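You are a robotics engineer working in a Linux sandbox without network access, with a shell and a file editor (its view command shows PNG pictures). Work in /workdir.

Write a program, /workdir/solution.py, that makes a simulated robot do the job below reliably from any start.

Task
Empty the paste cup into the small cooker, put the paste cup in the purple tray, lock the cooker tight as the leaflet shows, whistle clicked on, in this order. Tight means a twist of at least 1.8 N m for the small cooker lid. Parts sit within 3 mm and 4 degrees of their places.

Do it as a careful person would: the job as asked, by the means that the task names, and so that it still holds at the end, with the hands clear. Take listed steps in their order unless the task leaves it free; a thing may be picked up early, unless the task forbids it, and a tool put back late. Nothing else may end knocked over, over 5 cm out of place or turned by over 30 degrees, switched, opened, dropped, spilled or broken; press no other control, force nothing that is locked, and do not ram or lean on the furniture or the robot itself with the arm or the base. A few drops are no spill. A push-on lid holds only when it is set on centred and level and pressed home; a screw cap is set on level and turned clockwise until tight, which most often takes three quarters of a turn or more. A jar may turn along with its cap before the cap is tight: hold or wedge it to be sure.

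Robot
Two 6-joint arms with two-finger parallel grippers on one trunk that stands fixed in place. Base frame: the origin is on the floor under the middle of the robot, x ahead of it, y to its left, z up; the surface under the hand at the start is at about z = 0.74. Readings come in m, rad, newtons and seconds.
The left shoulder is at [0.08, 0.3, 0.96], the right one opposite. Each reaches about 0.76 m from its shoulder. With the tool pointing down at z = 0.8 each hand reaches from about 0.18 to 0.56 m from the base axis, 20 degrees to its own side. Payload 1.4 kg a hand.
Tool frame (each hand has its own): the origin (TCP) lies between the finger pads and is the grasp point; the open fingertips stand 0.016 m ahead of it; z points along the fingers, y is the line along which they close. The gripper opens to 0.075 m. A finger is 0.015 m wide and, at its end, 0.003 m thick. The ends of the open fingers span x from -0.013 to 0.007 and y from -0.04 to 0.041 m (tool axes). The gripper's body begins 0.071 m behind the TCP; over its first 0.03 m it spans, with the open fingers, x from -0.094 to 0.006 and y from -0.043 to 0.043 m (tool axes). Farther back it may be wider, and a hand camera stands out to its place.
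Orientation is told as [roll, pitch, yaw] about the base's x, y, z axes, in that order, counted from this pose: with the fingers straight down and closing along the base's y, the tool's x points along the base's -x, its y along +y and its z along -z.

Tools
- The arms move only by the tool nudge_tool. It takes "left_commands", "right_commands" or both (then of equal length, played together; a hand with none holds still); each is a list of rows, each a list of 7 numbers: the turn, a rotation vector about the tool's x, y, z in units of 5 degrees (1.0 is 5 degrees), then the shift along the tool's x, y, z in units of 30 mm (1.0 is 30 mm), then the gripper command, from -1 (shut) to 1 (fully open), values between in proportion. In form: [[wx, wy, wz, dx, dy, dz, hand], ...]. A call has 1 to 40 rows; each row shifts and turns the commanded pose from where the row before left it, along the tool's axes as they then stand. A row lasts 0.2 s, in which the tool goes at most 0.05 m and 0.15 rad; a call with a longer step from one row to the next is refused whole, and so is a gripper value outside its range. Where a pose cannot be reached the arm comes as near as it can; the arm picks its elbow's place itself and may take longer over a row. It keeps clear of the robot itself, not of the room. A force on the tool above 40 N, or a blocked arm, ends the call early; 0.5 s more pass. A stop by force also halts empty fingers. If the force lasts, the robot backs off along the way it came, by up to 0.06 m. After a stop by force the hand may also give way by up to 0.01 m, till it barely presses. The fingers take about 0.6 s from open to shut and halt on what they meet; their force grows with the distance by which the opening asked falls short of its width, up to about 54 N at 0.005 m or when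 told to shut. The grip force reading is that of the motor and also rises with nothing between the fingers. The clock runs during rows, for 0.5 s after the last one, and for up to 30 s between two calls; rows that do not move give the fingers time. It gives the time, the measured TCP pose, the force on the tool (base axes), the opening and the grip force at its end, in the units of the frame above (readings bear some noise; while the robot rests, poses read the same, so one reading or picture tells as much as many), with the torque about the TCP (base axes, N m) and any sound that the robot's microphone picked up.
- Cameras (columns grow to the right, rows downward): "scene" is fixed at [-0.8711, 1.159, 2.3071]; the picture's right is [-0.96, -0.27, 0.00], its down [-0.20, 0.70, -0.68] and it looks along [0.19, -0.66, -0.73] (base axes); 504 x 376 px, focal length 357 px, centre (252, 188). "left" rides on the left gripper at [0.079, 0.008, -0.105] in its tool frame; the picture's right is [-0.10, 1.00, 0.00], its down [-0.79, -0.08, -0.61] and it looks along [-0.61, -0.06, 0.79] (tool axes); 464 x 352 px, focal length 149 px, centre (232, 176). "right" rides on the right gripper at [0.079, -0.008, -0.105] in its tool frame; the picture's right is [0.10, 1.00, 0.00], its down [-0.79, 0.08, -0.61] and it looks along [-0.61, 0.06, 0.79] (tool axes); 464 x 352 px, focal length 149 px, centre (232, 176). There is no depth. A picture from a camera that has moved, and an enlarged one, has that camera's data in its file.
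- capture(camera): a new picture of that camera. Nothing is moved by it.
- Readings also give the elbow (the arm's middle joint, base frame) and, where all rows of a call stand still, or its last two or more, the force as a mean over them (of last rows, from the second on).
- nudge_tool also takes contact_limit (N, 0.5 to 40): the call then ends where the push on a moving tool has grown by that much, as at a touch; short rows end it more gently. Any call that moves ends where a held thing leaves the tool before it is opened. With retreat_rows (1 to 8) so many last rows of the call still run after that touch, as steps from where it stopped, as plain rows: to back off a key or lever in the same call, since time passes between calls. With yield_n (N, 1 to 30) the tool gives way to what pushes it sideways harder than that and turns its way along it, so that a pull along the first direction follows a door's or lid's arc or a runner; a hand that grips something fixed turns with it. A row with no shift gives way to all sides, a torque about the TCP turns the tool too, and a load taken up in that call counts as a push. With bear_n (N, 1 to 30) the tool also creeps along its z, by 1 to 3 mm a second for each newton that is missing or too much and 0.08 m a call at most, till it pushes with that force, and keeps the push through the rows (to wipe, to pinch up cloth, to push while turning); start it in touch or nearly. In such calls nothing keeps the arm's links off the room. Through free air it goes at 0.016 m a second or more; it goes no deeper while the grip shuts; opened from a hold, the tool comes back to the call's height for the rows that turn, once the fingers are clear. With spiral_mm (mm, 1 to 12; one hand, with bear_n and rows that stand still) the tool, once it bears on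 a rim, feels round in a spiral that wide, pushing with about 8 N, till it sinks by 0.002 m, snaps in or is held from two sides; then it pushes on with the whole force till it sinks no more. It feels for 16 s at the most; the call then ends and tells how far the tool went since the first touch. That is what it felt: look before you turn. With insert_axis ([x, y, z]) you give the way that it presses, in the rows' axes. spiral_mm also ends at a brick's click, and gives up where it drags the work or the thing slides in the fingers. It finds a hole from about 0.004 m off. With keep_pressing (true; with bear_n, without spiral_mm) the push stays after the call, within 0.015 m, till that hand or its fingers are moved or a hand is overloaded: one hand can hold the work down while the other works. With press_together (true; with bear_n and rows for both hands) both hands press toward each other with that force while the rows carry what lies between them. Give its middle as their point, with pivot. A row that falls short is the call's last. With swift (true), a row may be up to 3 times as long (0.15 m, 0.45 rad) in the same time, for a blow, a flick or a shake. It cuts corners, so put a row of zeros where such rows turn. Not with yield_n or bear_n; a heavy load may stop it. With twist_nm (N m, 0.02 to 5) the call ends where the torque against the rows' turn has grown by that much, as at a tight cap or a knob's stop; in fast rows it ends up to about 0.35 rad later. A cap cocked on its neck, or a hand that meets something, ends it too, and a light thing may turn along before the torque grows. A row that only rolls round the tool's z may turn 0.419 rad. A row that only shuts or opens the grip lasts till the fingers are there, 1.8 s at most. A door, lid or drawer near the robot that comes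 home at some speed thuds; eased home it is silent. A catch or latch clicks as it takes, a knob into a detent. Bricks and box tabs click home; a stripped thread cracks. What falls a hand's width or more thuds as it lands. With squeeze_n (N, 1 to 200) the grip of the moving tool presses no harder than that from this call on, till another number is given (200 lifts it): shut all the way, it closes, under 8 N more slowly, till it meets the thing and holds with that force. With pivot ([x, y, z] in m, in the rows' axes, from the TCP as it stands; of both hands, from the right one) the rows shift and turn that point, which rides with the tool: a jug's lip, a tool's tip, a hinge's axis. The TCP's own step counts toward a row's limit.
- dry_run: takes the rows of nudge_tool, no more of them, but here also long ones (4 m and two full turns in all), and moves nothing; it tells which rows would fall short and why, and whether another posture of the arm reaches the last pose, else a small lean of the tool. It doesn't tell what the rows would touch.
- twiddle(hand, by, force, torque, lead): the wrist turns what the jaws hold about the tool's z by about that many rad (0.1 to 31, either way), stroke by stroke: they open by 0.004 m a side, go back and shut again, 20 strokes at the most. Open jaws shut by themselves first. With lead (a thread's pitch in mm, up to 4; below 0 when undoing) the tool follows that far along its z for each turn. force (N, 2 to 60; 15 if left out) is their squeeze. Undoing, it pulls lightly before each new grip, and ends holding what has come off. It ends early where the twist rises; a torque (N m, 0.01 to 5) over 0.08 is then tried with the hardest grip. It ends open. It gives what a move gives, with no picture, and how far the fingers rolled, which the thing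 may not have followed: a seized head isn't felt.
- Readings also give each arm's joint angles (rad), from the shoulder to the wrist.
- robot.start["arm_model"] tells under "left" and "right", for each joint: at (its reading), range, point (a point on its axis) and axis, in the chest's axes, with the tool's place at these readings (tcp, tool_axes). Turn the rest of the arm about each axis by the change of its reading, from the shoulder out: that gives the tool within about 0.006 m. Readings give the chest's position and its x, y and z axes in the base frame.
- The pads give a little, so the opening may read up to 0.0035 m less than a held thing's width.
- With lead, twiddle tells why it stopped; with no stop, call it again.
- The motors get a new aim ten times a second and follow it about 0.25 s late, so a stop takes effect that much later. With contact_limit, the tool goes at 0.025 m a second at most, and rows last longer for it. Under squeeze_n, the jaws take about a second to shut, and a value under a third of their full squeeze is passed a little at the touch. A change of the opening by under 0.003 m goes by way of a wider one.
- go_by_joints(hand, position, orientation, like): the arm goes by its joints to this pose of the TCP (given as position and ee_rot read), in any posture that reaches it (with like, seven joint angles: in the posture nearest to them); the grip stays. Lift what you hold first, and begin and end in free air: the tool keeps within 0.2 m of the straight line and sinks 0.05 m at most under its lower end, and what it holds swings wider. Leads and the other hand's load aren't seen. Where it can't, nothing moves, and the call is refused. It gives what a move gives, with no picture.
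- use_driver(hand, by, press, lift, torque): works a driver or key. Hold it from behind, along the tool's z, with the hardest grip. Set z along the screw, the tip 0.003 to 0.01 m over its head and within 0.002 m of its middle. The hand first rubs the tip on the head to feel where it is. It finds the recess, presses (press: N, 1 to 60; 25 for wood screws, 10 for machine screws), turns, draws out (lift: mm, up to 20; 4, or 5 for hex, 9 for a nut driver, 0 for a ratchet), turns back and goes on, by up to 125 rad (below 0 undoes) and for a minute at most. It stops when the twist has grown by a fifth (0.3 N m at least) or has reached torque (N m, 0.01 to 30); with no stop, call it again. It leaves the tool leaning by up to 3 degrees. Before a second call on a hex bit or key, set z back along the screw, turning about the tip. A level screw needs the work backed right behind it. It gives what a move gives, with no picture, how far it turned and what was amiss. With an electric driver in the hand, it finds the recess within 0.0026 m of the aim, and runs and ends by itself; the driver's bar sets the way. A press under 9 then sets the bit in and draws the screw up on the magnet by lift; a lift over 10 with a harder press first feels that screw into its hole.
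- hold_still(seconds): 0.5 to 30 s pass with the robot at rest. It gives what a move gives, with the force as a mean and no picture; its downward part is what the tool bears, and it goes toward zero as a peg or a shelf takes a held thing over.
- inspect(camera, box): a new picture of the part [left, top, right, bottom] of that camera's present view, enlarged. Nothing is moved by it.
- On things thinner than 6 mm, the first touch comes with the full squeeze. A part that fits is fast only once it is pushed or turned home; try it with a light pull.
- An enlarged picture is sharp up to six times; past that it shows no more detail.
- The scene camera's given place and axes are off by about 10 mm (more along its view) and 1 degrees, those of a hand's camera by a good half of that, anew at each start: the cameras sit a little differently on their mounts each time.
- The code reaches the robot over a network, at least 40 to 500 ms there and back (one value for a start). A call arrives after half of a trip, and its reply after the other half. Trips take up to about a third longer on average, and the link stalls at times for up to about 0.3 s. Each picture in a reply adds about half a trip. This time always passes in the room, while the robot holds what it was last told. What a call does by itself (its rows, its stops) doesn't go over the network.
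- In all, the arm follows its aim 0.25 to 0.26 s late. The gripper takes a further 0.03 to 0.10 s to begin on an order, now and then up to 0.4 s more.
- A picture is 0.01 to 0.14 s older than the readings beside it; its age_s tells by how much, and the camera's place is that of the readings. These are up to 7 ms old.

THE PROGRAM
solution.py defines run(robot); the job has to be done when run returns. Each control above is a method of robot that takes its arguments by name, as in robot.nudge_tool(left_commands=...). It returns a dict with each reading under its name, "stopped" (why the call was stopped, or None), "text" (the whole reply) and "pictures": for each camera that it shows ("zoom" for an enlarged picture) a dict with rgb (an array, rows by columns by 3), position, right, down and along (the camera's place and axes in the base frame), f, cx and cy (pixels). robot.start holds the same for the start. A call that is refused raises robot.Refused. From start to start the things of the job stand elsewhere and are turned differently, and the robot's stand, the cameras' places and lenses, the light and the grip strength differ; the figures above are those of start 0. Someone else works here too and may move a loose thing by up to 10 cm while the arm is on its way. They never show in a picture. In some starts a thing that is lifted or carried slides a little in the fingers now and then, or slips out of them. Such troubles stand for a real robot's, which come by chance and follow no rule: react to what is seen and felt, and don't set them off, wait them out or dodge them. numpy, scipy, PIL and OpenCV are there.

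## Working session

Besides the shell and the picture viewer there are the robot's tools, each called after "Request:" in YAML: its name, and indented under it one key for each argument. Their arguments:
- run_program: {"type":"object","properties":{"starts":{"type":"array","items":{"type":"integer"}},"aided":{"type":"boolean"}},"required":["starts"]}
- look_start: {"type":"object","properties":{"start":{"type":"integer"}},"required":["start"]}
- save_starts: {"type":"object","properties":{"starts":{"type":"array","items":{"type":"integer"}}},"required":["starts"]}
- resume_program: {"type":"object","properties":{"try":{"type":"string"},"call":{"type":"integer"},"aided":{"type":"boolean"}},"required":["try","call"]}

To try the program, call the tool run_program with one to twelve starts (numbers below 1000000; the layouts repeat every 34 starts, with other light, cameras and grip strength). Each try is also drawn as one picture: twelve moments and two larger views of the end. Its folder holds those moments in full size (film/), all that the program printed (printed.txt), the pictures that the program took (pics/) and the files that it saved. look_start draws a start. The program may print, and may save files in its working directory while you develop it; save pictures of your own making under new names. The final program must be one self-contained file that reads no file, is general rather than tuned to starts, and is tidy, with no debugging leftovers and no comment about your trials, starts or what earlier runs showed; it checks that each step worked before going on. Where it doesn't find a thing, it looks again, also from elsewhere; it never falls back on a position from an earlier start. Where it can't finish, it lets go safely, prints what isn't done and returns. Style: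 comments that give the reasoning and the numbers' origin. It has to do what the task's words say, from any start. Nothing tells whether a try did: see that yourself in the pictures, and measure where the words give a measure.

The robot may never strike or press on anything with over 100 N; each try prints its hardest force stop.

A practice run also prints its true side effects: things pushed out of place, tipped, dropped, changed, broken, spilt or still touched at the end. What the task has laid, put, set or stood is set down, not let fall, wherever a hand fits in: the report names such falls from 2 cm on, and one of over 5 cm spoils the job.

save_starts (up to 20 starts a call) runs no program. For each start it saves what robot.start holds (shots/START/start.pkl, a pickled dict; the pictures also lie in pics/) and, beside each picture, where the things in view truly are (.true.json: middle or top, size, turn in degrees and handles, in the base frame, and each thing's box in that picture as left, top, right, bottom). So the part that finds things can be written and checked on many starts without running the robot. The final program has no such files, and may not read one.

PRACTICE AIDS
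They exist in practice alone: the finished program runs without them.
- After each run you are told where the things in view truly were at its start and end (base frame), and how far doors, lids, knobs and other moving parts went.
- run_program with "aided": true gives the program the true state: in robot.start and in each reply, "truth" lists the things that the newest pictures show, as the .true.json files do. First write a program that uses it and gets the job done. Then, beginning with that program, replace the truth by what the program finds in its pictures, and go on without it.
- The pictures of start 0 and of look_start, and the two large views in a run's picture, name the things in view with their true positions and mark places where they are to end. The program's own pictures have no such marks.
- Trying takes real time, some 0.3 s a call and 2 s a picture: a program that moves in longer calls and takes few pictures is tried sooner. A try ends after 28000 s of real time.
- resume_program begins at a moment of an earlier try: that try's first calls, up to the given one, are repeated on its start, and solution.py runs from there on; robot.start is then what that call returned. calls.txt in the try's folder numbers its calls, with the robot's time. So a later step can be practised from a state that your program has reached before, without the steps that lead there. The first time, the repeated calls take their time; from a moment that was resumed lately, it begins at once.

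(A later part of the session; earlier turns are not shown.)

```bash
cd /workdir; cat src/40_vision.py
```

```text
# -------------------------------------------------------------------- vision

class Picture:
    """A hand camera's picture, its colour features, and the parts of it that the arms cover."""

    def __init__(self, data, arm, arms):
        self.arm, self.focal, self.centre = arm, data["f"], np.array([data["cx"], data["cy"]])
        self.angles = arm.q - arm.offset
        rgb = data["rgb"].astype(np.float32)
        self.size = np.array(rgb.shape[1::-1])
        self.colour = cv2.GaussianBlur(rgb / 255, (0, 0), 0.7)
        # Log ratios of the channels do not change with brightness; the added 12 calms the noise in the dark.
        # Wood has red/blue near e^0.8 and red/green near e^0.45; a colour cast moves these by about 0.1.
        red, green, blue = np.moveaxis(np.log(cv2.GaussianBlur(rgb, (0, 0), 0.8) + 12), -1, 0)
        greenish, bright = green - (red + blue) / 2, np.maximum(np.maximum(red, green), blue)
        grey = np.clip((0.5 - np.hypot(red - blue, 1.7 * greenish)) / 0.35, 0, 1)
        yellow = (greenish - 0.1) / 0.2
        self.features = np.clip(np.dstack([
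            grey, (blue - green - 0.08) / 0.25, yellow, np.maximum(grey, yellow), (red - green - 0.6) / 0.3,
            (5.3 - bright) / 1.3, grey * (bright - 4.5) / 0.5, np.maximum(grey, (4.6 - bright) / 0.6), 0 * grey]), 0, 1)
        self.free = np.full(rgb.shape[:2], np.inf, np.float32)  # the depth up to which each pixel's view is free
        for each in arms:
            for part in arm_parts(each, each.q, each.width)[:4 if each is arm else None]:
                self.cover(part, 0.002 if each is arm else 0.008)

    def cover(self, part, margin):
        corners = np.array(list(itertools.product((-0.75, 0.75), repeat=3)))
        points = (part[:, None, :3] + (part[:, None, 3:] + margin) * corners).reshape(-1, 3)
        pixels, depth = self.project(invert(self.arm.camera()), points)
        if (depth > 0.02).sum() > 2:
            hull = cv2.convexHull(pixels[depth > 0.02].astype(np.int32))
            covered = cv2.fillConvexPoly(np.zeros(self.free.shape, np.uint8), hull, 1) > 0
            self.free[covered] = np.minimum(self.free[covered], depth.min())

    def project(self, view, points):
        """Pixels and depths of points; `view` is their frame as seen from the camera."""
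        points = place(view, points)
        depth = points[..., 2]
        return self.centre + self.focal * points[..., :2] / np.maximum(depth, 0.005)[..., None], depth

    def index(self, pixels):
        column, row = np.moveaxis(np.clip(pixels, 0, self.size - 1).astype(int), -1, 0)
        return row, column

    def shows(self, pixels, depth):
        return ((pixels > 2) & (pixels < self.size - 2)).all(-1) & (depth > 0.02) & (depth < self.free[self.index(pixels)])

    def feature(self, pixels, which):
        return self.features[(*self.index(pixels), np.asarray(which, int))]

    def spot_score(self, view, spots, least=0.55):
        """How well the colours fit a thing at each of many places; zero where less than a share of it shows."""
        score, enough = 0, True
        for which, points, weight in spots:
            pixels, depth = self.project(view, points)
            shown = self.shows(pixels, depth)
            score = score + weight * (self.feature(pixels, which) * shown).sum(-1) / np.maximum(shown.sum(-1), 1)
            enough = enough & (shown.mean(-1) > least)
        return score * enough

    def contrast(self, view, rows, wide=1.0):
        """How much more of its feature lies inside each edge point than outside it."""
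        step = rows[:, 3:6] * rows[:, 10:] * wide
        inner, outer = (self.project(view, rows[:, :3] + way * step)[0] for way in (-1, 1))
        change = length(self.colour[self.index(inner)] - self.colour[self.index(outer)])
        return self.feature(inner, rows[:, 9]) - self.feature(outer, rows[:, 9]) + np.minimum(change, 0.25)

    def find_edges(self, view, rows, reach, count):
        """The clearest edges that cross the outline's normals within `reach` pixels.

        Gives the outline's pixels and normals, and for each edge its offset and a quality from 0 to 1.
        """
        pixels, _ = self.project(view, rows[:, :3])
        outward, along = (self.project(view, rows[:, :3] + 1e-4 * rows[:, k:k + 3])[0] - pixels for k in (3, 6))
        along = unit(along)
        normal = along[:, ::-1] * [1, -1]
        normal *= np.sign((normal * outward).sum(1))[:, None]
        way = np.arange(-reach - 2, reach + 2.01, 0.5)
        line = pixels[:, None] + way[:, None] * normal[:, None]
        # Three lines side by side calm the grain and blur the edges that run askew.
        colour = np.mean([cv2.remap(self.colour, (line + side * along[:, None] - 0.5).astype(np.float32), None,
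                                    cv2.INTER_LINEAR, borderMode=cv2.BORDER_REPLICATE) for side in (-1.5, 0, 1.5)], 0)
        slope = length(colour[:, 2:] - colour[:, :-2])
        before, here, after = slope[:, 2:-4], slope[:, 3:-3], slope[:, 4:-2]
        feature = self.feature(line, rows[:, 9:10])
        likely = np.clip(0.35 + 0.25 * (rows[:, 9:10] == ANY) + 2 * (feature[:, :-8] - feature[:, 8:]), 0.1, 1)
        quality = np.minimum(np.sqrt(here / 0.06), 1) * likely * (here >= np.maximum(before, after)) * (here > 0.015)
        offset = way[4:-4] + 0.25 * (before - after) / np.minimum(before - 2 * here + after, -1e-9)
        best = np.argsort(-quality, axis=1)[:, :count]
        return pixels, normal, *(np.take_along_axis(values, best, 1) for values in (offset, quality))

    def slopes(self, view, rows, normal):
        """How many pixels each outline point goes along its normal for small moves of the thing."""
        pixels, _ = self.project(view @ small_move(1e-6 * np.eye(7, 6)), rows[:, :3])
        return ((pixels[:6] - pixels[6]) * normal).sum(-1).T / 1e-6

    def noise(self, view, rows):
        """The expected miss of each outline point in pixels: edges are good to 0.3 px, and shapes to 0.3 mm."""
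        return np.hypot(0.3, 0.0003 * self.focal / self.project(view, rows[:, :3])[1])


def nearest(offset, quality, guess, width):
    """For guessed offsets of the outline points: the edge that suits each best, and how well it does."""
    suits = quality * np.exp(-0.5 * ((offset - guess[..., None]) / width[:, None])**2)
    return offset[np.arange(len(offset)), suits.argmax(-1)], suits.max(-1)


def adjoint(pose):
    """Turns a small move in the pose's own axes into spin and velocity at the base origin."""
    axes = pose[:3, :3]
    return np.hstack([screws(axes.T, origin(pose)), np.vstack([0 * axes, axes])])


def spread(tilt, yaw, sideways, height):
    """A pose's standard deviations, from degrees and mm."""
    return np.array([tilt * DEG, tilt * DEG, yaw * DEG, sideways / 1000, sideways / 1000, height / 1000])


def slip(swing, slide, firm=0.3):
    """Standard deviations in tool axes for a held thing, which mostly swings (degrees) and slides (mm) on the pads."""
    return np.r_[np.array([firm, 1, firm]) * swing * DEG, np.array([1, firm / 2, 1]) * slide / 1000]


DRIFT = 0.15 * DEG  # of a joint's error over a move of one rad, as the cameras measure it
EVIDENCE = 60.0  # the log likelihood of an outline that lies on clear edges all round
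DOUBT = 5.0  # and what must be gained before a thing is believed to have shifted


class World:
    """What is known of the things and of the arms' errors: one Kalman filter.

    The motors' readings are off by degrees, but the things have known sizes and stand on a level table.
    So each picture tells both where a thing is and how the camera, and with it the hand, truly stands.
    """

    def __init__(self, motors):
        self.robot, self.arms = motors.robot, motors.arms
        self.things = make_things()
        self.tray, self.pot, self.lid, self.cup, self.gasket, self.whistle, self.posts, self.leaflet = self.things
        keys = [*self.things, *itertools.product(self.arms, ("joints", "foot", "mount"))]
        self.slot = {key: slice(6 * i, 6 * i + 6) for i, key in enumerate(keys)}
        self.cov = np.zeros((6 * len(keys), 6 * len(keys)))
        self.random = np.random.default_rng(0)
        self.lenses = motors.robot.start["pictures"]
        self.area = None  # corners of a part of the table that is known to be there
        for arm in self.arms:
            # The stated errors: 2 to 6 degrees for the hand, mostly from the wrist; about 5 mm and 0.5 degrees
            # for its camera. Yet the fingertips start only some millimetres off, so the errors cancel there.
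            both = np.r_[self.slot[arm, "joints"], self.slot[arm, "foot"]]
            alone = np.r_[np.array([0.4, 1.0, 0.7, 3.2, 1.5, 3.0]) * DEG, spread(0.8, 0, 15, 8) + 1e-6]
            tip = (adjoint(invert(arm.tool())) @ self.motion(arm))[3:, both]
            self.cov[np.ix_(both, both)] = np.linalg.inv(np.diag(alone**-2) + tip.T @ tip / 0.0035**2)
            self.loosen((arm, "mount"), spread(0.4, 0.4, 3.5, 6))

    def held(self, arm):
        return next((thing for thing in self.things if thing.parent is arm), None)

    def loosen(self, key, deviation):
        """Add to the uncertainty of a part of the state; a thing's is given in base axes, or if held in the tool's."""
        root = np.diag(deviation)
        if isinstance(key, Thing):
            root = adjoint(invert(key.pose if key.holder() else attitude(key.world()))) @ root
            root[2] *= key.turns  # a round thing's spin neither shows nor matters
        self.cov[self.slot[key], self.slot[key]] += root @ root.T

    def put(self, thing, pose, deviation, parent=None):
        """Start a thing's estimate anew at a pose in the base frame."""
        thing.parent, thing.pose = parent, np.eye(4)
        thing.pose = invert(thing.world()) @ pose
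        self.cov[self.slot[thing]] = self.cov[:, self.slot[thing]] = 0
        self.loosen(thing, deviation)

    def couple(self, pose, angle):
        """The lid is on, at a pose and some angle short of locked. It now places the pot, which it mostly hides."""
        self.put(self.lid, upright(*origin(pose)[:2], TABLE + LID_SEAT, heading(pose)), spread(0.3, 3, 4, 0.5))
        self.put(self.pot, self.lid.pose @ upright(0, 0, -LID_SEAT, -angle), spread(0, 3, 0.3, 0.3), self.lid)

    def motion(self, body):
        """How an arm's tool or a thing moves with each number of the state."""
        motion = np.zeros((6, len(self.cov)))
        if isinstance(body, Arm):
            motion[:, self.slot[body, "joints"]] = body.screws()
            motion[:, self.slot[body, "foot"]] = adjoint(body.foot)
        elif body is not None:
            motion = self.motion(body.parent)
            if body in self.slot:
                motion[:, self.slot[body]] = adjoint(body.world())
        return motion

    def view_motion(self, arm, thing):
        """How a thing moves before a camera with each number of the state, in the thing's own axes."""
        camera = self.motion(arm)
        camera[:, self.slot[arm, "mount"]] = adjoint(arm.camera())
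        return adjoint(invert(thing.world())) @ (self.motion(thing) - camera)

    def view_cov(self, arm, thing):
        motion = self.view_motion(arm, thing)
        return motion @ self.cov @ motion.T

    def state(self):
        return [(arm.offset, arm.foot, arm.mount) for arm in self.arms], [thing.pose for thing in self.things]

    def set_state(self, state, change=None):
        change = np.zeros(len(self.cov)) if change is None else change
        for arm, (offset, foot, mount) in zip(self.arms, state[0]):
            offset = offset + change[self.slot[arm, "joints"]]
            arm.q, arm.offset = arm.q + offset - arm.offset, offset
            arm.foot = foot @ small_move(change[self.slot[arm, "foot"]])
            arm.mount = mount @ small_move(change[self.slot[arm, "mount"]])
        for thing, pose in zip(self.things, state[1]):
            thing.pose = None if pose is None else pose @ small_move(change[self.slot[thing]])

    def visible(self, picture, thing, pose):
        """The outline rows of a thing at a pose that nothing hides, and their share of all rows."""
        eye = origin(picture.arm.camera())
        rows = thing.outline(place(invert(pose), eye[None])[0])
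        if thing.parent is self.lid and thing is self.pot:
            rows = rows[rows[:, 2] < LID_SEAT]
        pixels, depth = picture.project(invert(picture.arm.camera()) @ pose, rows[:, :3])
        shown = picture.shows(pixels, depth)
        points = place(pose, rows[:, :3])
        towards = (eye - points) / length(eye - points)[:, None]
        rays = points[:, None] + towards[:, None] * np.r_[0.006:0.06:0.004, 0.06:0.2:0.008][:, None]
        front = ((eye - rays) * towards[:, None]).sum(-1) > 0
        for other in self.things if thing.solids else ():
            if other.pose is not None and other.edges and other is not self.tray:
                gap = other.distance(place(invert(pose if other is thing else other.world()), rays))
                shown &= ~(front & (gap < (-0.002 if other is thing else 0.001))).any(1)
        return rows[shown], shown.mean()

    def match(self, picture, thing, pose, cov):
        """Search near a pose for the one whose outline lies on edges best. Gives it and its log likelihood."""
        values, axes = np.linalg.eigh(cov)
        scale, best = axes * np.sqrt(np.maximum(values, 0)), np.zeros(6)  # moves count in units of the expected error
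        for scatter in (1.2, 0.3):
            moved = pose @ small_move(scale @ best)
            rows, share = self.visible(picture, thing, moved)
            if share < 0.2:
                return pose, 0.0
            view, rows = invert(picture.arm.camera()) @ moved, rows[::1 + len(rows) // 150]
            noise, slopes = picture.noise(view, rows), picture.slopes(view, rows, picture.find_edges(view, rows, 1, 1)[1])
            slopes = slopes @ scale
            reach = min(2.5 * scatter * length(slopes).max() + 3 * noise.max(), 60)
            offset, quality = picture.find_edges(view, rows, reach, 8)[2:]
            offset = offset + (slopes @ best)[:, None]
            # Many random starts are drawn onto the nearest edges, and the worse half is dropped each time.
            tries = best + scatter * np.insert(self.random.normal(size=(511, 6)), 0, 0, axis=0)
            for count, wide in zip((128, 64, 32, 16, 8, 4, 2, 1), (5, 4, 3, 3, 2, 2, 1.6, 1.6)):
                width = wide * noise + 0.02 * (wide - 1.6) * reach
                target, suits = nearest(offset, quality, tries @ slopes.T, width)
                scores = EVIDENCE * suits.mean(1) - length(tries)**2 / 2
                keep = np.argsort(-scores)[:count]
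                pull = slopes.T * (EVIDENCE / len(rows) * suits[keep] / width**2)[:, None]
                tries = np.linalg.solve(np.eye(6) + pull @ slopes, pull @ target[keep, :, None])[..., 0]
            best = tries[0]
        return pose @ small_move(scale @ best), scores.max()

    def fit(self, picture, thing, pose, least):
        """Update the filter from the edges along a thing's outline at `pose`.

        Gives the share of the outline that fits; or zero, and changes nothing, if that share, or its
        product with the contrast, is below the `least`.
        """
        arm, state, change = picture.arm, self.state(), np.zeros(len(self.cov))
        rows, _ = self.visible(picture, thing, pose)
        view = invert(arm.camera()) @ pose
        if len(rows) < 14:
            return 0.0
        noise = picture.noise(view, rows)
        for _ in range(3):
            pixels, normal, offset, quality = picture.find_edges(view, rows, 5 * noise.max(), 4)
            offset, suits = nearest(offset, quality, 0 * noise, 2 * noise)
            pixels = pixels + offset[:, None] * normal
            # Neighbouring points err alike, so a thing counts as 30 points at most, and all of its edges
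            # may lie a little too far out together.
            weight = suits / noise**2 * min(1, 30 / len(rows))
            weights = np.diag(weight) - np.outer(weight, weight) / (weight.sum() + 1 / noise.mean()**2)
            for _ in range(2):
                view = invert(arm.camera()) @ thing.world()
                misses = ((pixels - picture.project(view, rows[:, :3])[0]) * normal).sum(1)
                slopes = picture.slopes(view, rows, normal) @ self.view_motion(arm, thing)
                gain = np.linalg.solve(np.eye(len(change)) + self.cov @ slopes.T @ weights @ slopes, self.cov)
                change = gain @ slopes.T @ weights @ (misses + slopes @ change)
                self.set_state(state, change)
            view = invert(arm.camera()) @ thing.world()
        # Body and handle must each fit, else a thing that was turned would pass for unchanged.
        support, contrast = (suits > 0.05) & (abs(offset) < 2.5 * noise), picture.contrast(view, rows)
        far = (length(rows[:, :2]) > 0.095) & thing.turns
        fits = all(support[part].mean() > least[0] and support[part].mean() * contrast[part].mean() > least[1]
                   for part in (far, ~far) if part.sum() > 10)
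        surprise = change @ np.linalg.pinv(self.cov, hermitian=True, rcond=1e-12) @ change
        self.note = [(round(support[part].mean(), 2), round(contrast[part].mean(), 2)) for part in (~far, far) if part.sum() > 10], round(surprise)  #DEV
        if not fits or surprise > 40:  # six free numbers should give about 6
            self.set_state(state)
            return 0.0
        self.cov = (gain + gain.T) / 2
        return support.mean()

    def shoot(self, arm, box=None):
        reply = self.robot.capture(camera=arm.name) if box is None else self.robot.inspect(camera=arm.name, box=box)
        for each in self.arms:
            # The errors change somewhat with the posture, and a joint that has moved may lie elsewhere in its play.
            drift = DRIFT * np.sqrt(min(each.travel.max(), 1.5))
            self.loosen((each, "joints"), np.hypot(drift, 0.7 * np.minimum(each.travel, PLAY)))
            each.travel = np.zeros(6)
        return Picture(next(iter(reply["pictures"].values())), arm, self.arms)

    def calibrate(self, arm):
        """Measure the camera's mount from the outline of the open fingers."""
        picture, fingers = self.shoot(arm, [116, 120, 348, 296]), make_fingers(arm)
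        picture.free[:] = np.inf
        pose, _ = self.match(picture, fingers, fingers.world(), self.view_cov(arm, fingers))
        return self.fit(picture, fingers, pose, (0.42, 0.08))

    def frame(self, arm, things):
        """The part of a camera's view that holds some things, enlarged four times at the most."""
        lens = self.lenses[arm.name]
        points = np.vstack([place(invert(arm.camera()) @ thing.world(), thing.skin) for thing in things])
        pixels = [lens["cx"], lens["cy"]] + lens["f"] * points[:, :2] / np.maximum(points[:, 2:], 0.03)
        size = np.array(lens["rgb"].shape[1::-1])
        low, high = np.clip([pixels.min(0) - 14, pixels.max(0) + 14], 0, size)
        half = size * np.clip(((high - low) / size).max(), 0.25, 1) / 2
        middle = np.clip((low + high) / 2, half, size - half)
        return [int(corner) for corner in (*(middle - half), *(middle + half))]

    def track(self, picture, thing, slacks, elsewhere=()):
        """Measure a thing close to where it is believed to be, allowing it each of some ever larger shifts.

        The largest is also tried from some poses `elsewhere`. A shift is believed only if the outline then fits better.
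        """
        cov, here, options = self.cov, thing.world(), []
        for rank, start in enumerate([here] * len(slacks) + list(elsewhere)):
            self.cov, rank = cov.copy(), min(rank, len(slacks))
            self.loosen(thing, slacks[min(rank, len(slacks) - 1)])
            pose, score = self.match(picture, thing, start, self.view_cov(picture.arm, thing))
            options.append((score - DOUBT * rank, pose, self.cov, start, rank))
        self.scores = [round(option[0] + DOUBT * option[4]) for option in options]  #DEV
        before, (_, pose, self.cov, start, rank) = thing.pose, max(options, key=lambda option: option[0])
        thing.pose = before @ invert(here) @ start
        if self.fit(picture, thing, pose, (0.42 if rank < 2 else 0.62, 0.08)):
            return True
        thing.pose, self.cov = before, cov
        return False

    def floor(self, pose):
        """The height of the table or of the tray's floor under a pose."""
        inside = self.tray.pose is not None and (abs(origin(invert(self.tray.world()) @ pose)[:2]) < TRAY_HALF).all()
        return TABLE + TRAY_FLOOR * inside

    def place_leaflet(self, pictures):
        """Put the leaflet where its colours fit best in several pictures, since glare may mislead in any one."""
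        feet = shift(np.arange(0.3, 0.9, 0.01)[:, None], np.arange(-0.6, 0.6, 0.015), TABLE).reshape(-1, 4, 4)
        views = [invert(each.arm.tool(each.angles + each.arm.offset) @ each.arm.mount) @ feet for each in pictures]
        score = sum(each.spot_score(view, self.leaflet.spots, 0.15) for each, view in zip(pictures, views))
        self.leaflet.pose = feet[score.argmax()]
        self.scores = score.max() / len(pictures), score[length(origin(feet - self.leaflet.pose)) > 0.1].max() / len(pictures)  #DEV

    def candidates(self, picture, thing, stances, spots):
        """The few places and stances at which the colours fit a thing best; close to its last place, if it has one."""
        camera, xs, ys = picture.arm.camera(), np.arange(0.15, 0.85, 0.006), np.arange(-0.8, 0.75, 0.006)
        feet, eye = shift(xs[:, None], ys, TABLE), origin(camera)
        # Seen more than about 50 degrees off the vertical, things are too flat to tell apart.
        near = length(origin(feet @ stances[0]) - eye) < 1.6 * (eye[2] - TABLE)
        if thing.pose is not None:
            near &= length(origin(feet - thing.world())[..., :2]) < 0.25
        views, each = invert(camera) @ feet[near], np.zeros((len(stances), *near.shape), np.float32)
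        for scores, stance in zip(each, stances):
            scores[near] = picture.spot_score(views @ stance, spots)
        scores, found = each.max(0), []
        peaks = np.argwhere((scores == cv2.dilate(scores, np.ones((11, 11)))) & (scores > 0.2))
        for i, j in sorted(peaks, key=lambda peak: -scores[tuple(peak)])[:8]:
            stance = stances[each[:, i, j].argmax()]
            # The leaflet's drawings can look like the things, so what is seen against it does not count.
            top = origin(feet[i, j] @ stance @ shift(z=0 if thing.turns else thing.skin[:, 2].max()))
            sight = eye + (top - eye) * np.linspace(0.5, (eye[2] - TABLE) / (eye[2] - top[2]), 30)[:, None]
            if self.leaflet.distance(place(invert(self.leaflet.pose), sight)).min() > 0.002:
                found.append((scores[i, j], feet[i, j], stance))
        return [(foot, stance) for score, foot, stance in found[:3] if score > found[0][0] - 0.25]

    def guesses(self, picture, thing):
        """Rough poses of a thing in a picture, each with how far it may be from resting just so."""
        height = GASKET_REST * (thing is self.gasket) + LID_SEAT * (thing is self.pot.parent)
        # All else stands level on its floor, but the gasket may be on its posts, off them, or askew.
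        play = spread(1.5, 0, 0, 6) if thing is self.gasket else spread(0.2, 0, 0, 0.3)
        found = [(foot @ stance, play) for foot, stance in self.candidates(picture, thing, shift(z=[height]), thing.spots)]
        odd = self.candidates(picture, thing, thing.stances, thing.side or thing.spots) if thing.handled else []
        for foot, stance in odd:
            if thing.side:  # the colours tell its heading poorly, and it may rest on its body or tip toward its top
                found += [(foot @ turn(2, yaw * DEG) @ stance, spread(5, 12, 4, 2)) for yaw in (0, 35, -35, 180)]
            else:
                found.append((foot @ stance, spread(3.5, 0, 0, 8)))
        camera = picture.arm.camera()
        for pose, play in found:
            if thing.side:
                pose = shift(z=self.floor(pose) - TABLE) @ pose
            if thing.turns:
                turned = pose @ turn(2, np.arange(0, 360, 4) * DEG)
                outlines = [thing.outline(origin(eye)) for eye in invert(turned) @ camera]
                pose = turned[np.argmax([
                    picture.contrast(view, rows, 1.5) @ picture.shows(*picture.project(view, rows[:, :3]))
                    for view, rows in zip(invert(camera) @ turned, outlines)])]
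            yield pose, play

    def detect(self, picture, thing):
        """Search the whole picture for a thing and start its estimate anew. Most of it has to show."""
        before, found = (thing.pose, thing.parent, self.cov.copy()), []
        for guess, play in list(self.guesses(picture, thing)):
            self.put(thing, guess, np.zeros(6))
            axes = adjoint(attitude(guess))
            cov = axes @ self.view_cov(picture.arm, thing) @ axes.T
            cov[3:5], cov[:, 3:5] = 0, 0  # the search has already taken up the camera's sideways error
            cov += np.diag((play + spread(0, 4, 12 if thing is self.tray else 7, 0))**2)
            pose, evidence = self.match(picture, thing, guess, axes.T @ cov @ axes)
            rows, share = self.visible(picture, thing, pose)
            if share > 0.2:
                contrast = picture.contrast(invert(picture.arm.camera()) @ pose, rows).mean()
                found.append((contrast + evidence / EVIDENCE, contrast, pose, guess, play))
        self.scores = [(round(f[0] - f[1], 2), round(f[1], 2), round(lean(f[3]) / DEG)) for f in found]  #DEV
        _, contrast, pose, guess, play = max(found, key=lambda each: each[0], default=[0] * 5)
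        if contrast > (0.8 if thing is self.tray else 0.35):
            # What the match has changed in height and tilt is the camera's error rather than the thing's.
            rest = upright(*origin(pose)[:2], guess[2, 3], heading(pose @ invert(guess))) @ attitude(guess)
            self.put(thing, rest, play + spread(0, 10, 50, 0))
            rows, share = self.visible(picture, thing, pose)
            whole = share > 0.55 and (not thing.turns or (rows[:, 0] > 0.095).sum() > 14)
            # The best of a whole picture fits by chance to some degree, so a new find must fit well.
            if whole and self.fit(picture, thing, pose, (0.62, 0.22)):
                thing.fallen |= bool(lean(rest) > 60 * DEG)
                return True
        thing.pose, thing.parent, self.cov = before
        return False

    def find(self, picture, thing):
        """Measure a thing if it is as it was or has shifted a little; else, if it should show, search for it."""
        if thing.pose is None:
            return self.detect(picture, thing)
        if thing.holder():  # a tall thing can slide down a long way and still hang in the fingers
            lower = shift(z=-np.arange(0.012, 0.5 * thing.size, 0.012)) @ thing.world() if thing.side else ()
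            return self.track(picture, thing, [slip(0.7, 0.3), slip(4, 3), slip(12, 9)], lower)
        share = self.visible(picture, thing, thing.world())[1]
        if share < 0.2:
            return False
        if thing.parent is self.lid:  # the pot can only turn under it, and the whistle sits on its axis
            turned = self.lid.world() @ upright(0, 0, -LID_SEAT, np.arange(-40, 11, 10) * DEG) if thing.turns else ()
            return self.track(picture, thing, [spread(0, 0.5, 0, 0), spread(0, 6, 0, 0)], turned)
        slacks = [spread(0, 0.3, 0.4, 0), spread(0.5, 4, 5, 0.5)][:1 + (share > 0.45)]
        return self.track(picture, thing, slacks) or share > 0.45 and self.detect(picture, thing)
```

```bash
cd /workdir; cat src/50_plan.py
```

```text
# ------------------------------------------------------------------ planning

ROOM = 0.010  # least clearance at the work, about twice the calibrated error of the hand
TRANSIT = 0.025  # least clearance on the way, where the soft arm strays more
SHY = 0.04  # more between the arms, since the robot's own guard halts them up to 6 cm apart
SLACK = 3.5 * DEG  # kept from the joints' limits, for friction lag and later corrections
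RISE = np.array([0, 0.025, 0.06])  # every grasp and every place is entered from above, through these heights
ALL_ROUND = np.arange(0, 360, 10) * DEG
SHELF = [Block((-0.3, 0.168), (-0.42, 0.42), 0, 0.87), Drum(0.06, 0, 2)]  # the robot's own shelf and mast

PUSH_POINT = np.array([-0.006, 0, 0.015])  # the shut fingertips' corner that meets a handle's side
PUSH_HEIGHT = {1: 0.076, -1: LID_SEAT + 0.017}  # low on the pot's handle and on the lid's, as pushing fingers ride up
TWIST = 2.6  # N m; the 1.8 that are asked, and a margin for the joints' friction in the reading
LOCK_STEP = 3 * DEG  # 1 cm at the handles' ends, over which the soft arms gain about 5 N
LOCK_TURN = 36.5 * DEG  # from setting the lid on to its stop, where the handles are in line


class Hold:
    """How a thing is held.

    `tools` are tool poses in its frame, each with a merit. The jaws come with `opening` and stop at
    `width`. `allowed` is the error that the grasp bears, in mm: along the hand, along the jaws, and upward.
    """

    def __init__(self, tools, merit, opening, width, allowed, yaws=ALL_ROUND):
        self.tools = turn(2, yaws) @ tools[:, None]  # a round thing may be held from any side
        self.merit, self.opening, self.width = np.asarray(merit, float), opening, width
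        self.allowed, self.yaws = allowed, yaws


class Goal:
    """Poses at which a thing may be set down, each with a merit, relative to the thing that is to bear it.

    A close fit has an `entry`: the height above the seat at which the thing must be centred.
    """

    def __init__(self, support, poses, merit=0.0, entry=None):
        self.support, self.poses, self.merit, self.entry = support, poses, merit + np.zeros(len(poses)), entry

    def frame(self):
        return np.eye(4) if self.support is None else self.support.world()


def make_holds(world):
    """The hand leans outward, since that adds reach and brings the work into its camera's view.

    Tilts are in degrees. The cup's and the whistle's odd ones are for picking them up when they have fallen over.
    """
    cup, rim, lid, knob = (np.array(tilts) for tilts in (
        (25, 35, 45, 55, -40, -52, -70, -90, 90, 110, 130), (38, 38, 26, 26, 46, 46), (20, 32, 8, -6, 20, 32, 8, 41),
        (40, 28, 48, -42, -55, -72, -90, 65, 78, 92, 108, 122, 136)))
    # The gasket is pinched across its section, the fingertips' lower corner level with its underside.
    corner = 0.016 * np.cos(rim * DEG) + 0.006 * np.sin(rim * DEG)
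    by_the_ends = shift(z=0.0155) @ turn(0, np.array([90, -90]) * DEG)
    sides, backward = np.array([1, -1] * 3), np.repeat([0, 1], 4)
    return {
        world.cup: Hold(hand(0, 0, 0.047, 0, cup * DEG), -1.5 * (abs(cup - 40) > 20), OPEN, 0.0535, (2, 3, 4)),
        world.gasket: Hold(hand(GASKET_RADIUS, -0.004 * sides, corner, sides * np.pi / 2, rim * DEG),
                           -abs(rim - 38) / 50, 0.03, 0.0068, (5, 2, 1.2)),
        # The lid is heavy, so it is held where the handle joins it.
        world.lid: Hold(hand(0.105, 0, 0.031 + 0.002 * (lid > 40), np.pi * (1 - backward), lid * DEG),
                        -abs(lid - 20) / 80 - 0.15 * backward, 0.07, 0.0386, (3, 2, 2), yaws=np.zeros(1)),
        world.whistle: Hold(np.vstack([hand(0, 0, np.where(knob > 60, 0.009, 0.02), 0, knob * DEG), by_the_ends]),
                            np.r_[-np.minimum(abs(knob - 40) / 50, 1), -1, -1], 0.048, 0.0272, (1.2, 2.5, 2.5))}


def gap(solid, frame, parts):
    """The least distance from a solid or thing at a frame to each group of balls."""
    return (solid.distance(place(invert(frame), parts[..., :3])) - parts[..., 3]).min(-1)


def gap_between(parts, others):
    apart = cdist(parts.reshape(-1, 4)[:, :3], others[:, :3]) - others[:, 3]
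    return (apart.min(1).reshape(parts.shape[:-1]) - parts[..., 3]).min(-1)


class Planner:
    """Chooses among sampled poses by reach and by clearance from all that is known to be there."""

    def __init__(self, world):
        self.world, self.arms, self.holds = world, world.arms, make_holds(world)

    def other(self, arm):
        return self.arms[arm is self.arms[0]]

    def bulk(self, arm, q):
        """An arm and what it holds, as balls."""
        parts, thing = arm_parts(arm, q, arm.width), self.world.held(arm)
        if thing:
            parts.append(balls(place(arm.tool(q) @ thing.pose, thing.skin), 0.004))
        return np.concatenate(parts, -2)

    def clearance(self, arm, q, width, carried=None, grip=None, touch=(), others=None):
        """The room around an arm in each posture. Fingers and a carried thing may meet the things in `touch`."""
        parts = arm_parts(arm, q, width)
        if grip is not None:
            parts.insert(0, balls(place(arm.tool(q) @ grip, carried.skin), 0.0))
        fine, coarse = np.concatenate(parts[:-6], -2), np.concatenate(parts[-6:], -2)
        whole = np.concatenate(parts[:-3], -2)
        # Fingers go where they are sent more exactly than the wrist does, so they need less room.
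        room = np.minimum(fine[..., 2].min(-1) + 0.022, (coarse[..., 2] - coarse[..., 3]).min(-1) - TRAY_FLOOR) - TABLE
        room = np.min([room, *(gap(solid, np.eye(4), whole) for solid in SHELF),
                       gap(Drum(0.075, 0, 1.1), shift(*arm.base[:2]), whole),
                       *(0.1 * length(q - snag) for snag in arm.snags)], axis=0)
        for thing in self.world.things:
            if thing.pose is not None and thing is not carried and thing.holder() is None:
                room = np.minimum(room, gap(thing, thing.world(), coarse))
                if thing not in touch and (thing.parent or thing) not in touch:
                    room = np.minimum(room, gap(thing, thing.world(), fine) + 0.005)
        if others is not None:
            room = np.minimum(room, gap_between(np.concatenate(parts, -2), others) - SHY)
        return room

    def rate(self, arm, tools, width, carried=None, grip=None, touch=(), others=None, need=ROOM):
        """Scores of up to 2 for moves, whose poses run along the first axis; minus infinity if impossible."""
        q = arm.solve(tools)
        slack, score = arm.slack(q).min(0), np.full(q.shape[1:-1], -np.inf)
        good = (slack > SLACK) & (abs(tools[0, ..., 2, 1]) < 0.45)
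        if good.any():
            grip = None if grip is None else np.broadcast_to(grip, tools.shape)[:, good]
            room = self.clearance(arm, q[:, good], width, carried, grip, touch, others).min(0)
            score[good] = np.where(room > need, np.minimum(room / 0.022, 1), -np.inf)
            # Away from the joints' limits, with a straight wrist and with level jaws is best.
            score[good] += np.minimum(slack[good] / (15 * DEG), 1) - 0.15 * abs(q[0, good, 4])
            score[good] -= 4 * abs(tools[0, good, 2, 1])
        return score

    def access(self, arm, thing, goal, tools=None):
        """For each of a goal's poses and each kind of hold: the best score, and its tool pose in the thing's frame."""
        hold = self.holds[thing]
        tools = hold.tools if tools is None else tools
        moves = shift(z=RISE[:, None, None, None]) @ goal.frame() @ goal.poses[:, None, None] @ tools
        score = self.rate(arm, moves, hold.opening, thing, invert(tools), touch=(goal.support,))
        return score.max(-1) + goal.merit[:, None], tools[np.arange(len(tools)), score.argmax(-1)]

    def grasps(self, arm, thing):
        """For each kind of hold: the best score for a thing where it is, and that tool pose in its frame."""
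        hold = self.holds[thing]
        moves = shift(z=RISE[:, None, None]) @ thing.world() @ hold.tools
        # What has fallen may lie in a tight spot, where a light brush of a finger has to be put up with.
        score = self.rate(arm, moves, hold.opening, thing, touch=(thing, thing.parent), need=ROOM * (not thing.fallen))
        return score.max(-1), hold.tools[np.arange(len(score)), score.argmax(-1)]

    def transfer(self, thing, goal, pour=False):
        """The best arm and hold to take a thing to a goal: (score, arm, tool pose in the thing's frame)."""
        hold, options = self.holds[thing], []
        for arm in self.arms:
            score, tools = self.grasps(arm, thing)
            for kind in np.flatnonzero(np.isfinite(score)):
                end = self.access(arm, thing, goal, hold.tools[kind][None])[0].max(initial=-np.inf)
                if pour:  # a cup that cannot go straight on to the tray will be set down for the other arm
                    end = self.pour(arm, invert(tools[kind]))[0] + max(0.5 * end, -0.3)
                options.append((score[kind] + hold.merit[kind] + end, arm, tools[kind]))
        return max(options, key=lambda option: option[0], default=(-np.inf, None, None))

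    def room_at(self, thing, poses):
        """How far a thing would stand from all others at each of some poses; the tray does not count."""
        skins = balls(place(poses, thing.skin), 0.0)
        return np.min([gap(each, each.world(), skins) for each in self.world.things
                       if each not in (thing, self.world.tray) and each.pose is not None and not each.holder()], axis=0)

    def free_places(self, thing):
        """Places on the table with room for a thing, the nearer the better."""
        world, count = self.world, 300 if thing.turns else 40
        x, y, yaw = world.random.uniform([*world.area[0], 0], [*world.area[1], 2 * np.pi], (10 * count, 3)).T
        spots = upright(x, y, TABLE, yaw)
        # A tall thing that has swung in the fingers may have to be set down leaning, and then rights itself.
        # The hold of one that had fallen may only allow laying it down, turned another way.
        stances = [np.eye(4)] + [shift(z=0.2 * thing.skin[0, 0]) @ turn(1, 12 * DEG)] * bool(thing.side)
        stances += [thing.stances[0]] * 2 if thing.fallen and not thing.full else []
        spots, count = spots @ np.resize(stances, spots.shape), count * len(stances)
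        # A place is beside the tray, or for a small thing well inside it.
        outside = (abs(place(invert(world.tray.world()) @ spots, thing.skin)[..., :2]) - TRAY_HALF).max(-1)
        inside = (outside.max(1) < -0.03) & (thing is world.whistle)
        spots[inside, 2, 3] += TRAY_FLOOR
        spots = spots[(inside | (outside.min(1) > 0.015)) & (self.room_at(thing, spots) > 0.02)][:count]
        return Goal(None, spots, -length(origin(spots) - origin(thing.world())) - 2 * lean(spots))

    def stopover(self, thing, goal):
        """Free places to set a thing down for a new grasp, from which some hold leads on to the goal."""
        places = self.free_places(thing)
        merit = np.full(len(places.poses), -np.inf)
        for arm in self.arms:
            onward = self.access(arm, thing, goal)[0].max(0, initial=-np.inf) + self.holds[thing].merit
            good = np.isfinite(onward)
            if good.any():
                here = self.access(arm, thing, places, self.holds[thing].tools[good])[0]
                merit = np.maximum(merit, (here + onward[good]).max(1))
        return Goal(None, places.poses[np.isfinite(merit)], merit[np.isfinite(merit)])

    def tray_places(self):
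        """Places for the cup, the better the more room they leave at the things that are handled later."""
        world, (x, y) = self.world, TRAY_HALF - 0.047
        poses = shift(np.linspace(-x, x, 4)[:, None], np.linspace(-y, y, 7), TRAY_FLOOR).reshape(-1, 4, 4)
        spots = world.tray.world() @ poses
        room = self.room_at(world.cup, spots)
        good = (room > 0.012) & (length((origin(spots) - origin(world.gasket.world()))[:, :2]) > GASKET_RADIUS)
        return Goal(world.tray, poses[good], 10 * np.minimum(room[good], 0.06) - 0.6)

    def pour(self, arm, grip):
        """The best way to tip the held cup over the pot: (score, the cup's poses in the pot's frame)."""
        pot, cup = self.world.pot, self.world.cup
        angle = np.arange(0, 141, 10)[:, None, None] * DEG
        # The lip stays 1 cm short of the pot's axis, as the paste leaves it with some speed.
        tipped = turn(2, ALL_ROUND[:, None]) @ shift(-0.01) @ turn(1, angle) @ shift(-0.028, 0, -0.072) @ turn(2, ALL_ROUND)
        above = pot.world() @ shift(z=0.165) @ tipped @ invert(grip)
        tipped = tipped[:, arm.slack(arm.solve(above[[0, 5, 11]])).min(0) > -5 * DEG]
        if tipped.shape[1] == 0:
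            return -np.inf, None
        # It is as low as it can be with cup and hand 15 mm above the plane of the rim.
        body = np.vstack([*hand_parts(self.holds[cup].width), balls(place(grip, cup.skin), 0.0)])
        height = POT_TOP + 0.015 - (place(tipped @ invert(grip), body[:, :3])[..., 2] - body[:, 3]).min(-1)
        tipped = shift(z=height) @ tipped
        q = arm.solve(pot.world() @ tipped @ invert(grip))
        slack = np.minimum.accumulate(arm.slack(q))
        smooth = abs(np.diff(q, axis=0, prepend=q[:1])).max(-1) < 35 * DEG
        room = self.clearance(arm, q, self.holds[cup].width, cup, grip)
        count = np.logical_and.accumulate((slack > 2.5 * DEG) & smooth & (room > ROOM)).sum(0)
        # The paste runs from 55 degrees on and is out by 110; more tilt clears the last of it.
        score = np.where(count > 11, 0.3 * (count - 12) + np.minimum(slack[11] / (10 * DEG), 1), -np.inf)
        score -= 12 * (height[6:12].max(0) - 0.16)
        best = np.argmax(score)
        return score[best], tipped[:count[best], best]

    def push_poses(self, pot, way, angles, radius, skew, tilt):
        """Tool poses that push, the pot's handle anticlockwise (way 1) or the lid's clockwise (way -1)."""
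        tip = turn(2, angles) @ shift(radius, -way * 0.014, PUSH_HEIGHT[way]) @ turn(2, -angles)
        return pot @ tip @ hand(0, 0, 0, way * np.pi / 2 + skew, tilt) @ shift(*-PUSH_POINT)

    def pushers(self, pot):
        """Two arms that can push the handles together, as (arm, way, radius, skew, tilt) each; or None."""
        # With less than 55 degrees of tilt, the wide root of the fingers would meet the other handle.
        skew, tilt = (v.ravel() * DEG for v in np.meshgrid(np.arange(-40, 41, 10), (58, 64)))
        best = -np.inf, None
        for (holder, pusher), radius in itertools.product((self.arms, self.arms[::-1]), (0.195, 0.175, 0.155)):
            ranked = []
            for arm, way, angles in ((holder, 1, [-9, -9, 3]), (pusher, -1, [38, 38, -5])):
                poses = self.push_poses(pot, way, np.array(angles)[:, None] * DEG, radius, skew, tilt)
                poses[0] = shift(z=0.04) @ poses[0]
                score = self.rate(arm, poses, 0.0, touch=(self.world.pot, self.world.lid)) - abs(skew) - abs(tilt - 58 * DEG)
                force = way * pot[:3, 1] * 1.3 * TWIST / radius
                ranked.append([(score[i], (arm, way, radius, skew[i], tilt[i]), q) for i, q in enumerate(arm.solve(poses[2]))
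                               if np.isfinite(score[i]) and arm.slack(q + arm.deflection(q, force, PUSH_POINT)) > 0])
            for a, b in itertools.product(*ranked):
                score = a[0] + b[0] + 20 * (radius - 0.195)
                if score > best[0] and gap_between(np.vstack(arm_parts(holder, a[2], 0.0)[2:]),
                                                   np.vstack(arm_parts(pusher, b[2], 0.0))) > 0.008:
                    best = score, [a[1], b[1]]
        return best[1]

    def aside(self, arm):
        """A posture on the arm's own side: high up if the hand is empty, else so low that a fall does no harm."""
        thing = self.world.held(arm)
        if thing is None:
            return arm.solve(hand(0.3, 0.48 * arm.side, 1.08, 35 * DEG * arm.side, 20 * DEG))
        x, z, yaw = (v.ravel() for v in np.meshgrid((0.32, 0.4, 0.48), (0.81, 0.86, 0.92, 0.98), ALL_ROUND))
        stance = np.eye(4) if thing.full else attitude(thing.world())
        tools = upright(x, 0.52 * arm.side, z, yaw) @ stance @ invert(thing.pose)
        score = self.rate(arm, tools[None], arm.width, thing, thing.pose, need=TRANSIT)
        return arm.solve(tools[np.argmax(score - 5 * z)])

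    def line(self, arm, goal):
        """Joint angles for a straight move of the tool."""
        step = difference(arm.tool(), goal)
        parts = np.linspace(0, 1, int(max(length(step[3:]) / 0.004, length(step[:3]) / 0.03)) + 2)[1:]
        path = arm.solve(arm.tool() @ small_move(parts[:, None] * step))
        if arm.slack(path[-1]) < -0.5 * DEG or abs(np.diff([arm.q, *path], axis=0)).max() > 15 * DEG:
            raise Trouble("a straight move is out of reach")
        return path

    def route(self, arm, goal, detours=True):
        """A free joint path to a posture: direct if possible, else by random points, mostly higher up; or None."""
        carried, random = self.world.held(arm), self.world.random
        grip, others = carried and carried.pose, self.bulk(self.other(arm), self.other(arm).q)

        def room(q):
            return self.clearance(arm, q, max(arm.width, arm.opening), carried, grip, others=others)

        def spare(q):
            """Room beyond what is needed. Near its ends a path needs little more than they have themselves."""
            away = length(origin(arm.tool(q)) - origin(arm.tool(ends))[:, None])
            return room(q) - np.minimum(TRANSIT, (own[:, None] - 0.002 + 0.15 * away).min(0))

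        def leg(a, b):
            path = np.linspace(a, b, int(abs(b - a) @ [25, 25, 20, 10, 10, 4]) + 2)
            if carried and carried.full:  # it has to stay upright
                poses = arm.tool(path) @ grip
                path = arm.solve(upright(*origin(poses).T, heading(poses)) @ invert(grip))
                if arm.slack(path).min() < DEG or abs(np.diff(path, axis=0)).max() > 25 * DEG:
                    return None
            return path if (spare(path) > 0).all() else None

        ends = np.array([arm.q, goal])
        own = room(ends)
        if own[1] < 0.3 * ROOM or arm.slack(goal) < 0:
            return None
        direct = leg(*ends)
        if direct is not None or not detours:
            return direct
        # Ways grow from both ends until a point is reached from both. The later rounds feel out of tight spots.
        trees = [[end[None]] for end in ends]
        for rank, scatter in enumerate((0.2, 0.5) + (0.08, 0.2, 0.4) * 3):
            if rank < 2:
                middles = arm.q + random.uniform(-0.1, 1.1, (400, 1)) * (goal - arm.q) - 0.25 * SHOULDER
            else:
                middles = random.choice([way[-1] for way in min(trees, key=len)], 120)
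            points = middles + scatter * random.normal(size=middles.shape)
            points = points[arm.slack(points) > SLACK]
            points = points[spare(points) > 0.01 * (rank < 2)]
            for point in points[np.argsort(length(points[:, None] - ends).sum(1))][:40]:
                reached = []
                for tree in trees:
                    nearest_way = min(tree, key=lambda way: length(way[-1] - point))
                    for way in tree[:1] + [nearest_way] * (nearest_way is not tree[0]):
                        step = leg(way[-1], point)
                        if step is not None:
                            reached.append(np.vstack([way, step]))
                            tree.append(reached[-1])
                            break
                if len(reached) == 2:
                    return np.vstack([reached[0], reached[1][::-1]])
        return None

    def viewpoints(self, arm, points, distance, slant, others=None):
        """A few unlike postures from which a camera sees some points, best first, clear of the balls `others`.

        `distance` and `slant` (from the vertical) are those that the line of sight should have.
        """
        middle = (points.min(0) + points.max(0)) / 2
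        bearing = np.arctan2(*(middle - arm.base)[1::-1])
        yaw, tilt, far, aside = (v.ravel() for v in np.meshgrid(
            bearing + np.arange(-100, 101, 20) * DEG, np.arange(-5, 56, 10) * DEG, (0.8, 1, 1.25, 1.55), (-0.5, 0, 0.5)))
        # The part of the picture that the fingers leave free is centred 8 degrees off the tool's z.
        sight = vectors(-0.14, aside, 1)
        sight *= (far * distance / length(sight))[:, None]
        tools = hand(*middle, yaw, tilt) @ shift(*-(origin(arm.mount) + sight).T)
        score = self.rate(arm, tools[None], arm.width, others=others, need=TRANSIT)
        good = np.isfinite(score)
        if not good.any():
            return []
        eyes, seen = origin(tools[good] @ arm.mount)[:, None], place(invert(tools[good] @ arm.mount), points)
        shown = (abs(seen[..., 0]) < 1.3 * seen[..., 2]) & (abs(seen[..., 1] / seen[..., 2] + 0.62) < 0.5)
        rays = points - eyes
        for *centre, radius in () if others is None else others[others[:, 3] > 0.005]:
            along = np.clip(((centre - eyes) * rays).sum(-1) / length(rays)**2, 0, 1)
            shown &= length(eyes + along[..., None] * rays - centre) > radius + 0.008
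        line = middle + (eyes - middle) * np.linspace(0.1, 0.7, 13)[:, None]
        for thing in self.world.things:
            if thing.pose is not None and not thing.holder() and gap(thing, thing.world(), balls(points, 0.0)) > 0.001:
                shown &= gap(thing, thing.world(), balls(line, 0.01))[:, None] > 0
        steep = np.arccos((eyes[:, 0, 2] - middle[2]) / (far[good] * distance))
        score = (0.2 * score - abs(np.log(far)) - 0.3 * abs(aside))[good] + 4 * shown.mean(1) - 5 * (steep - slant)**2
        postures, order = [], np.argsort(-score)
        for q in arm.solve(tools[good][order[score[order] > score.max() - 0.8]]):
            if all(length(q - better) > 0.4 for better in postures):
                postures.append(q)
        return postures[:8]
```

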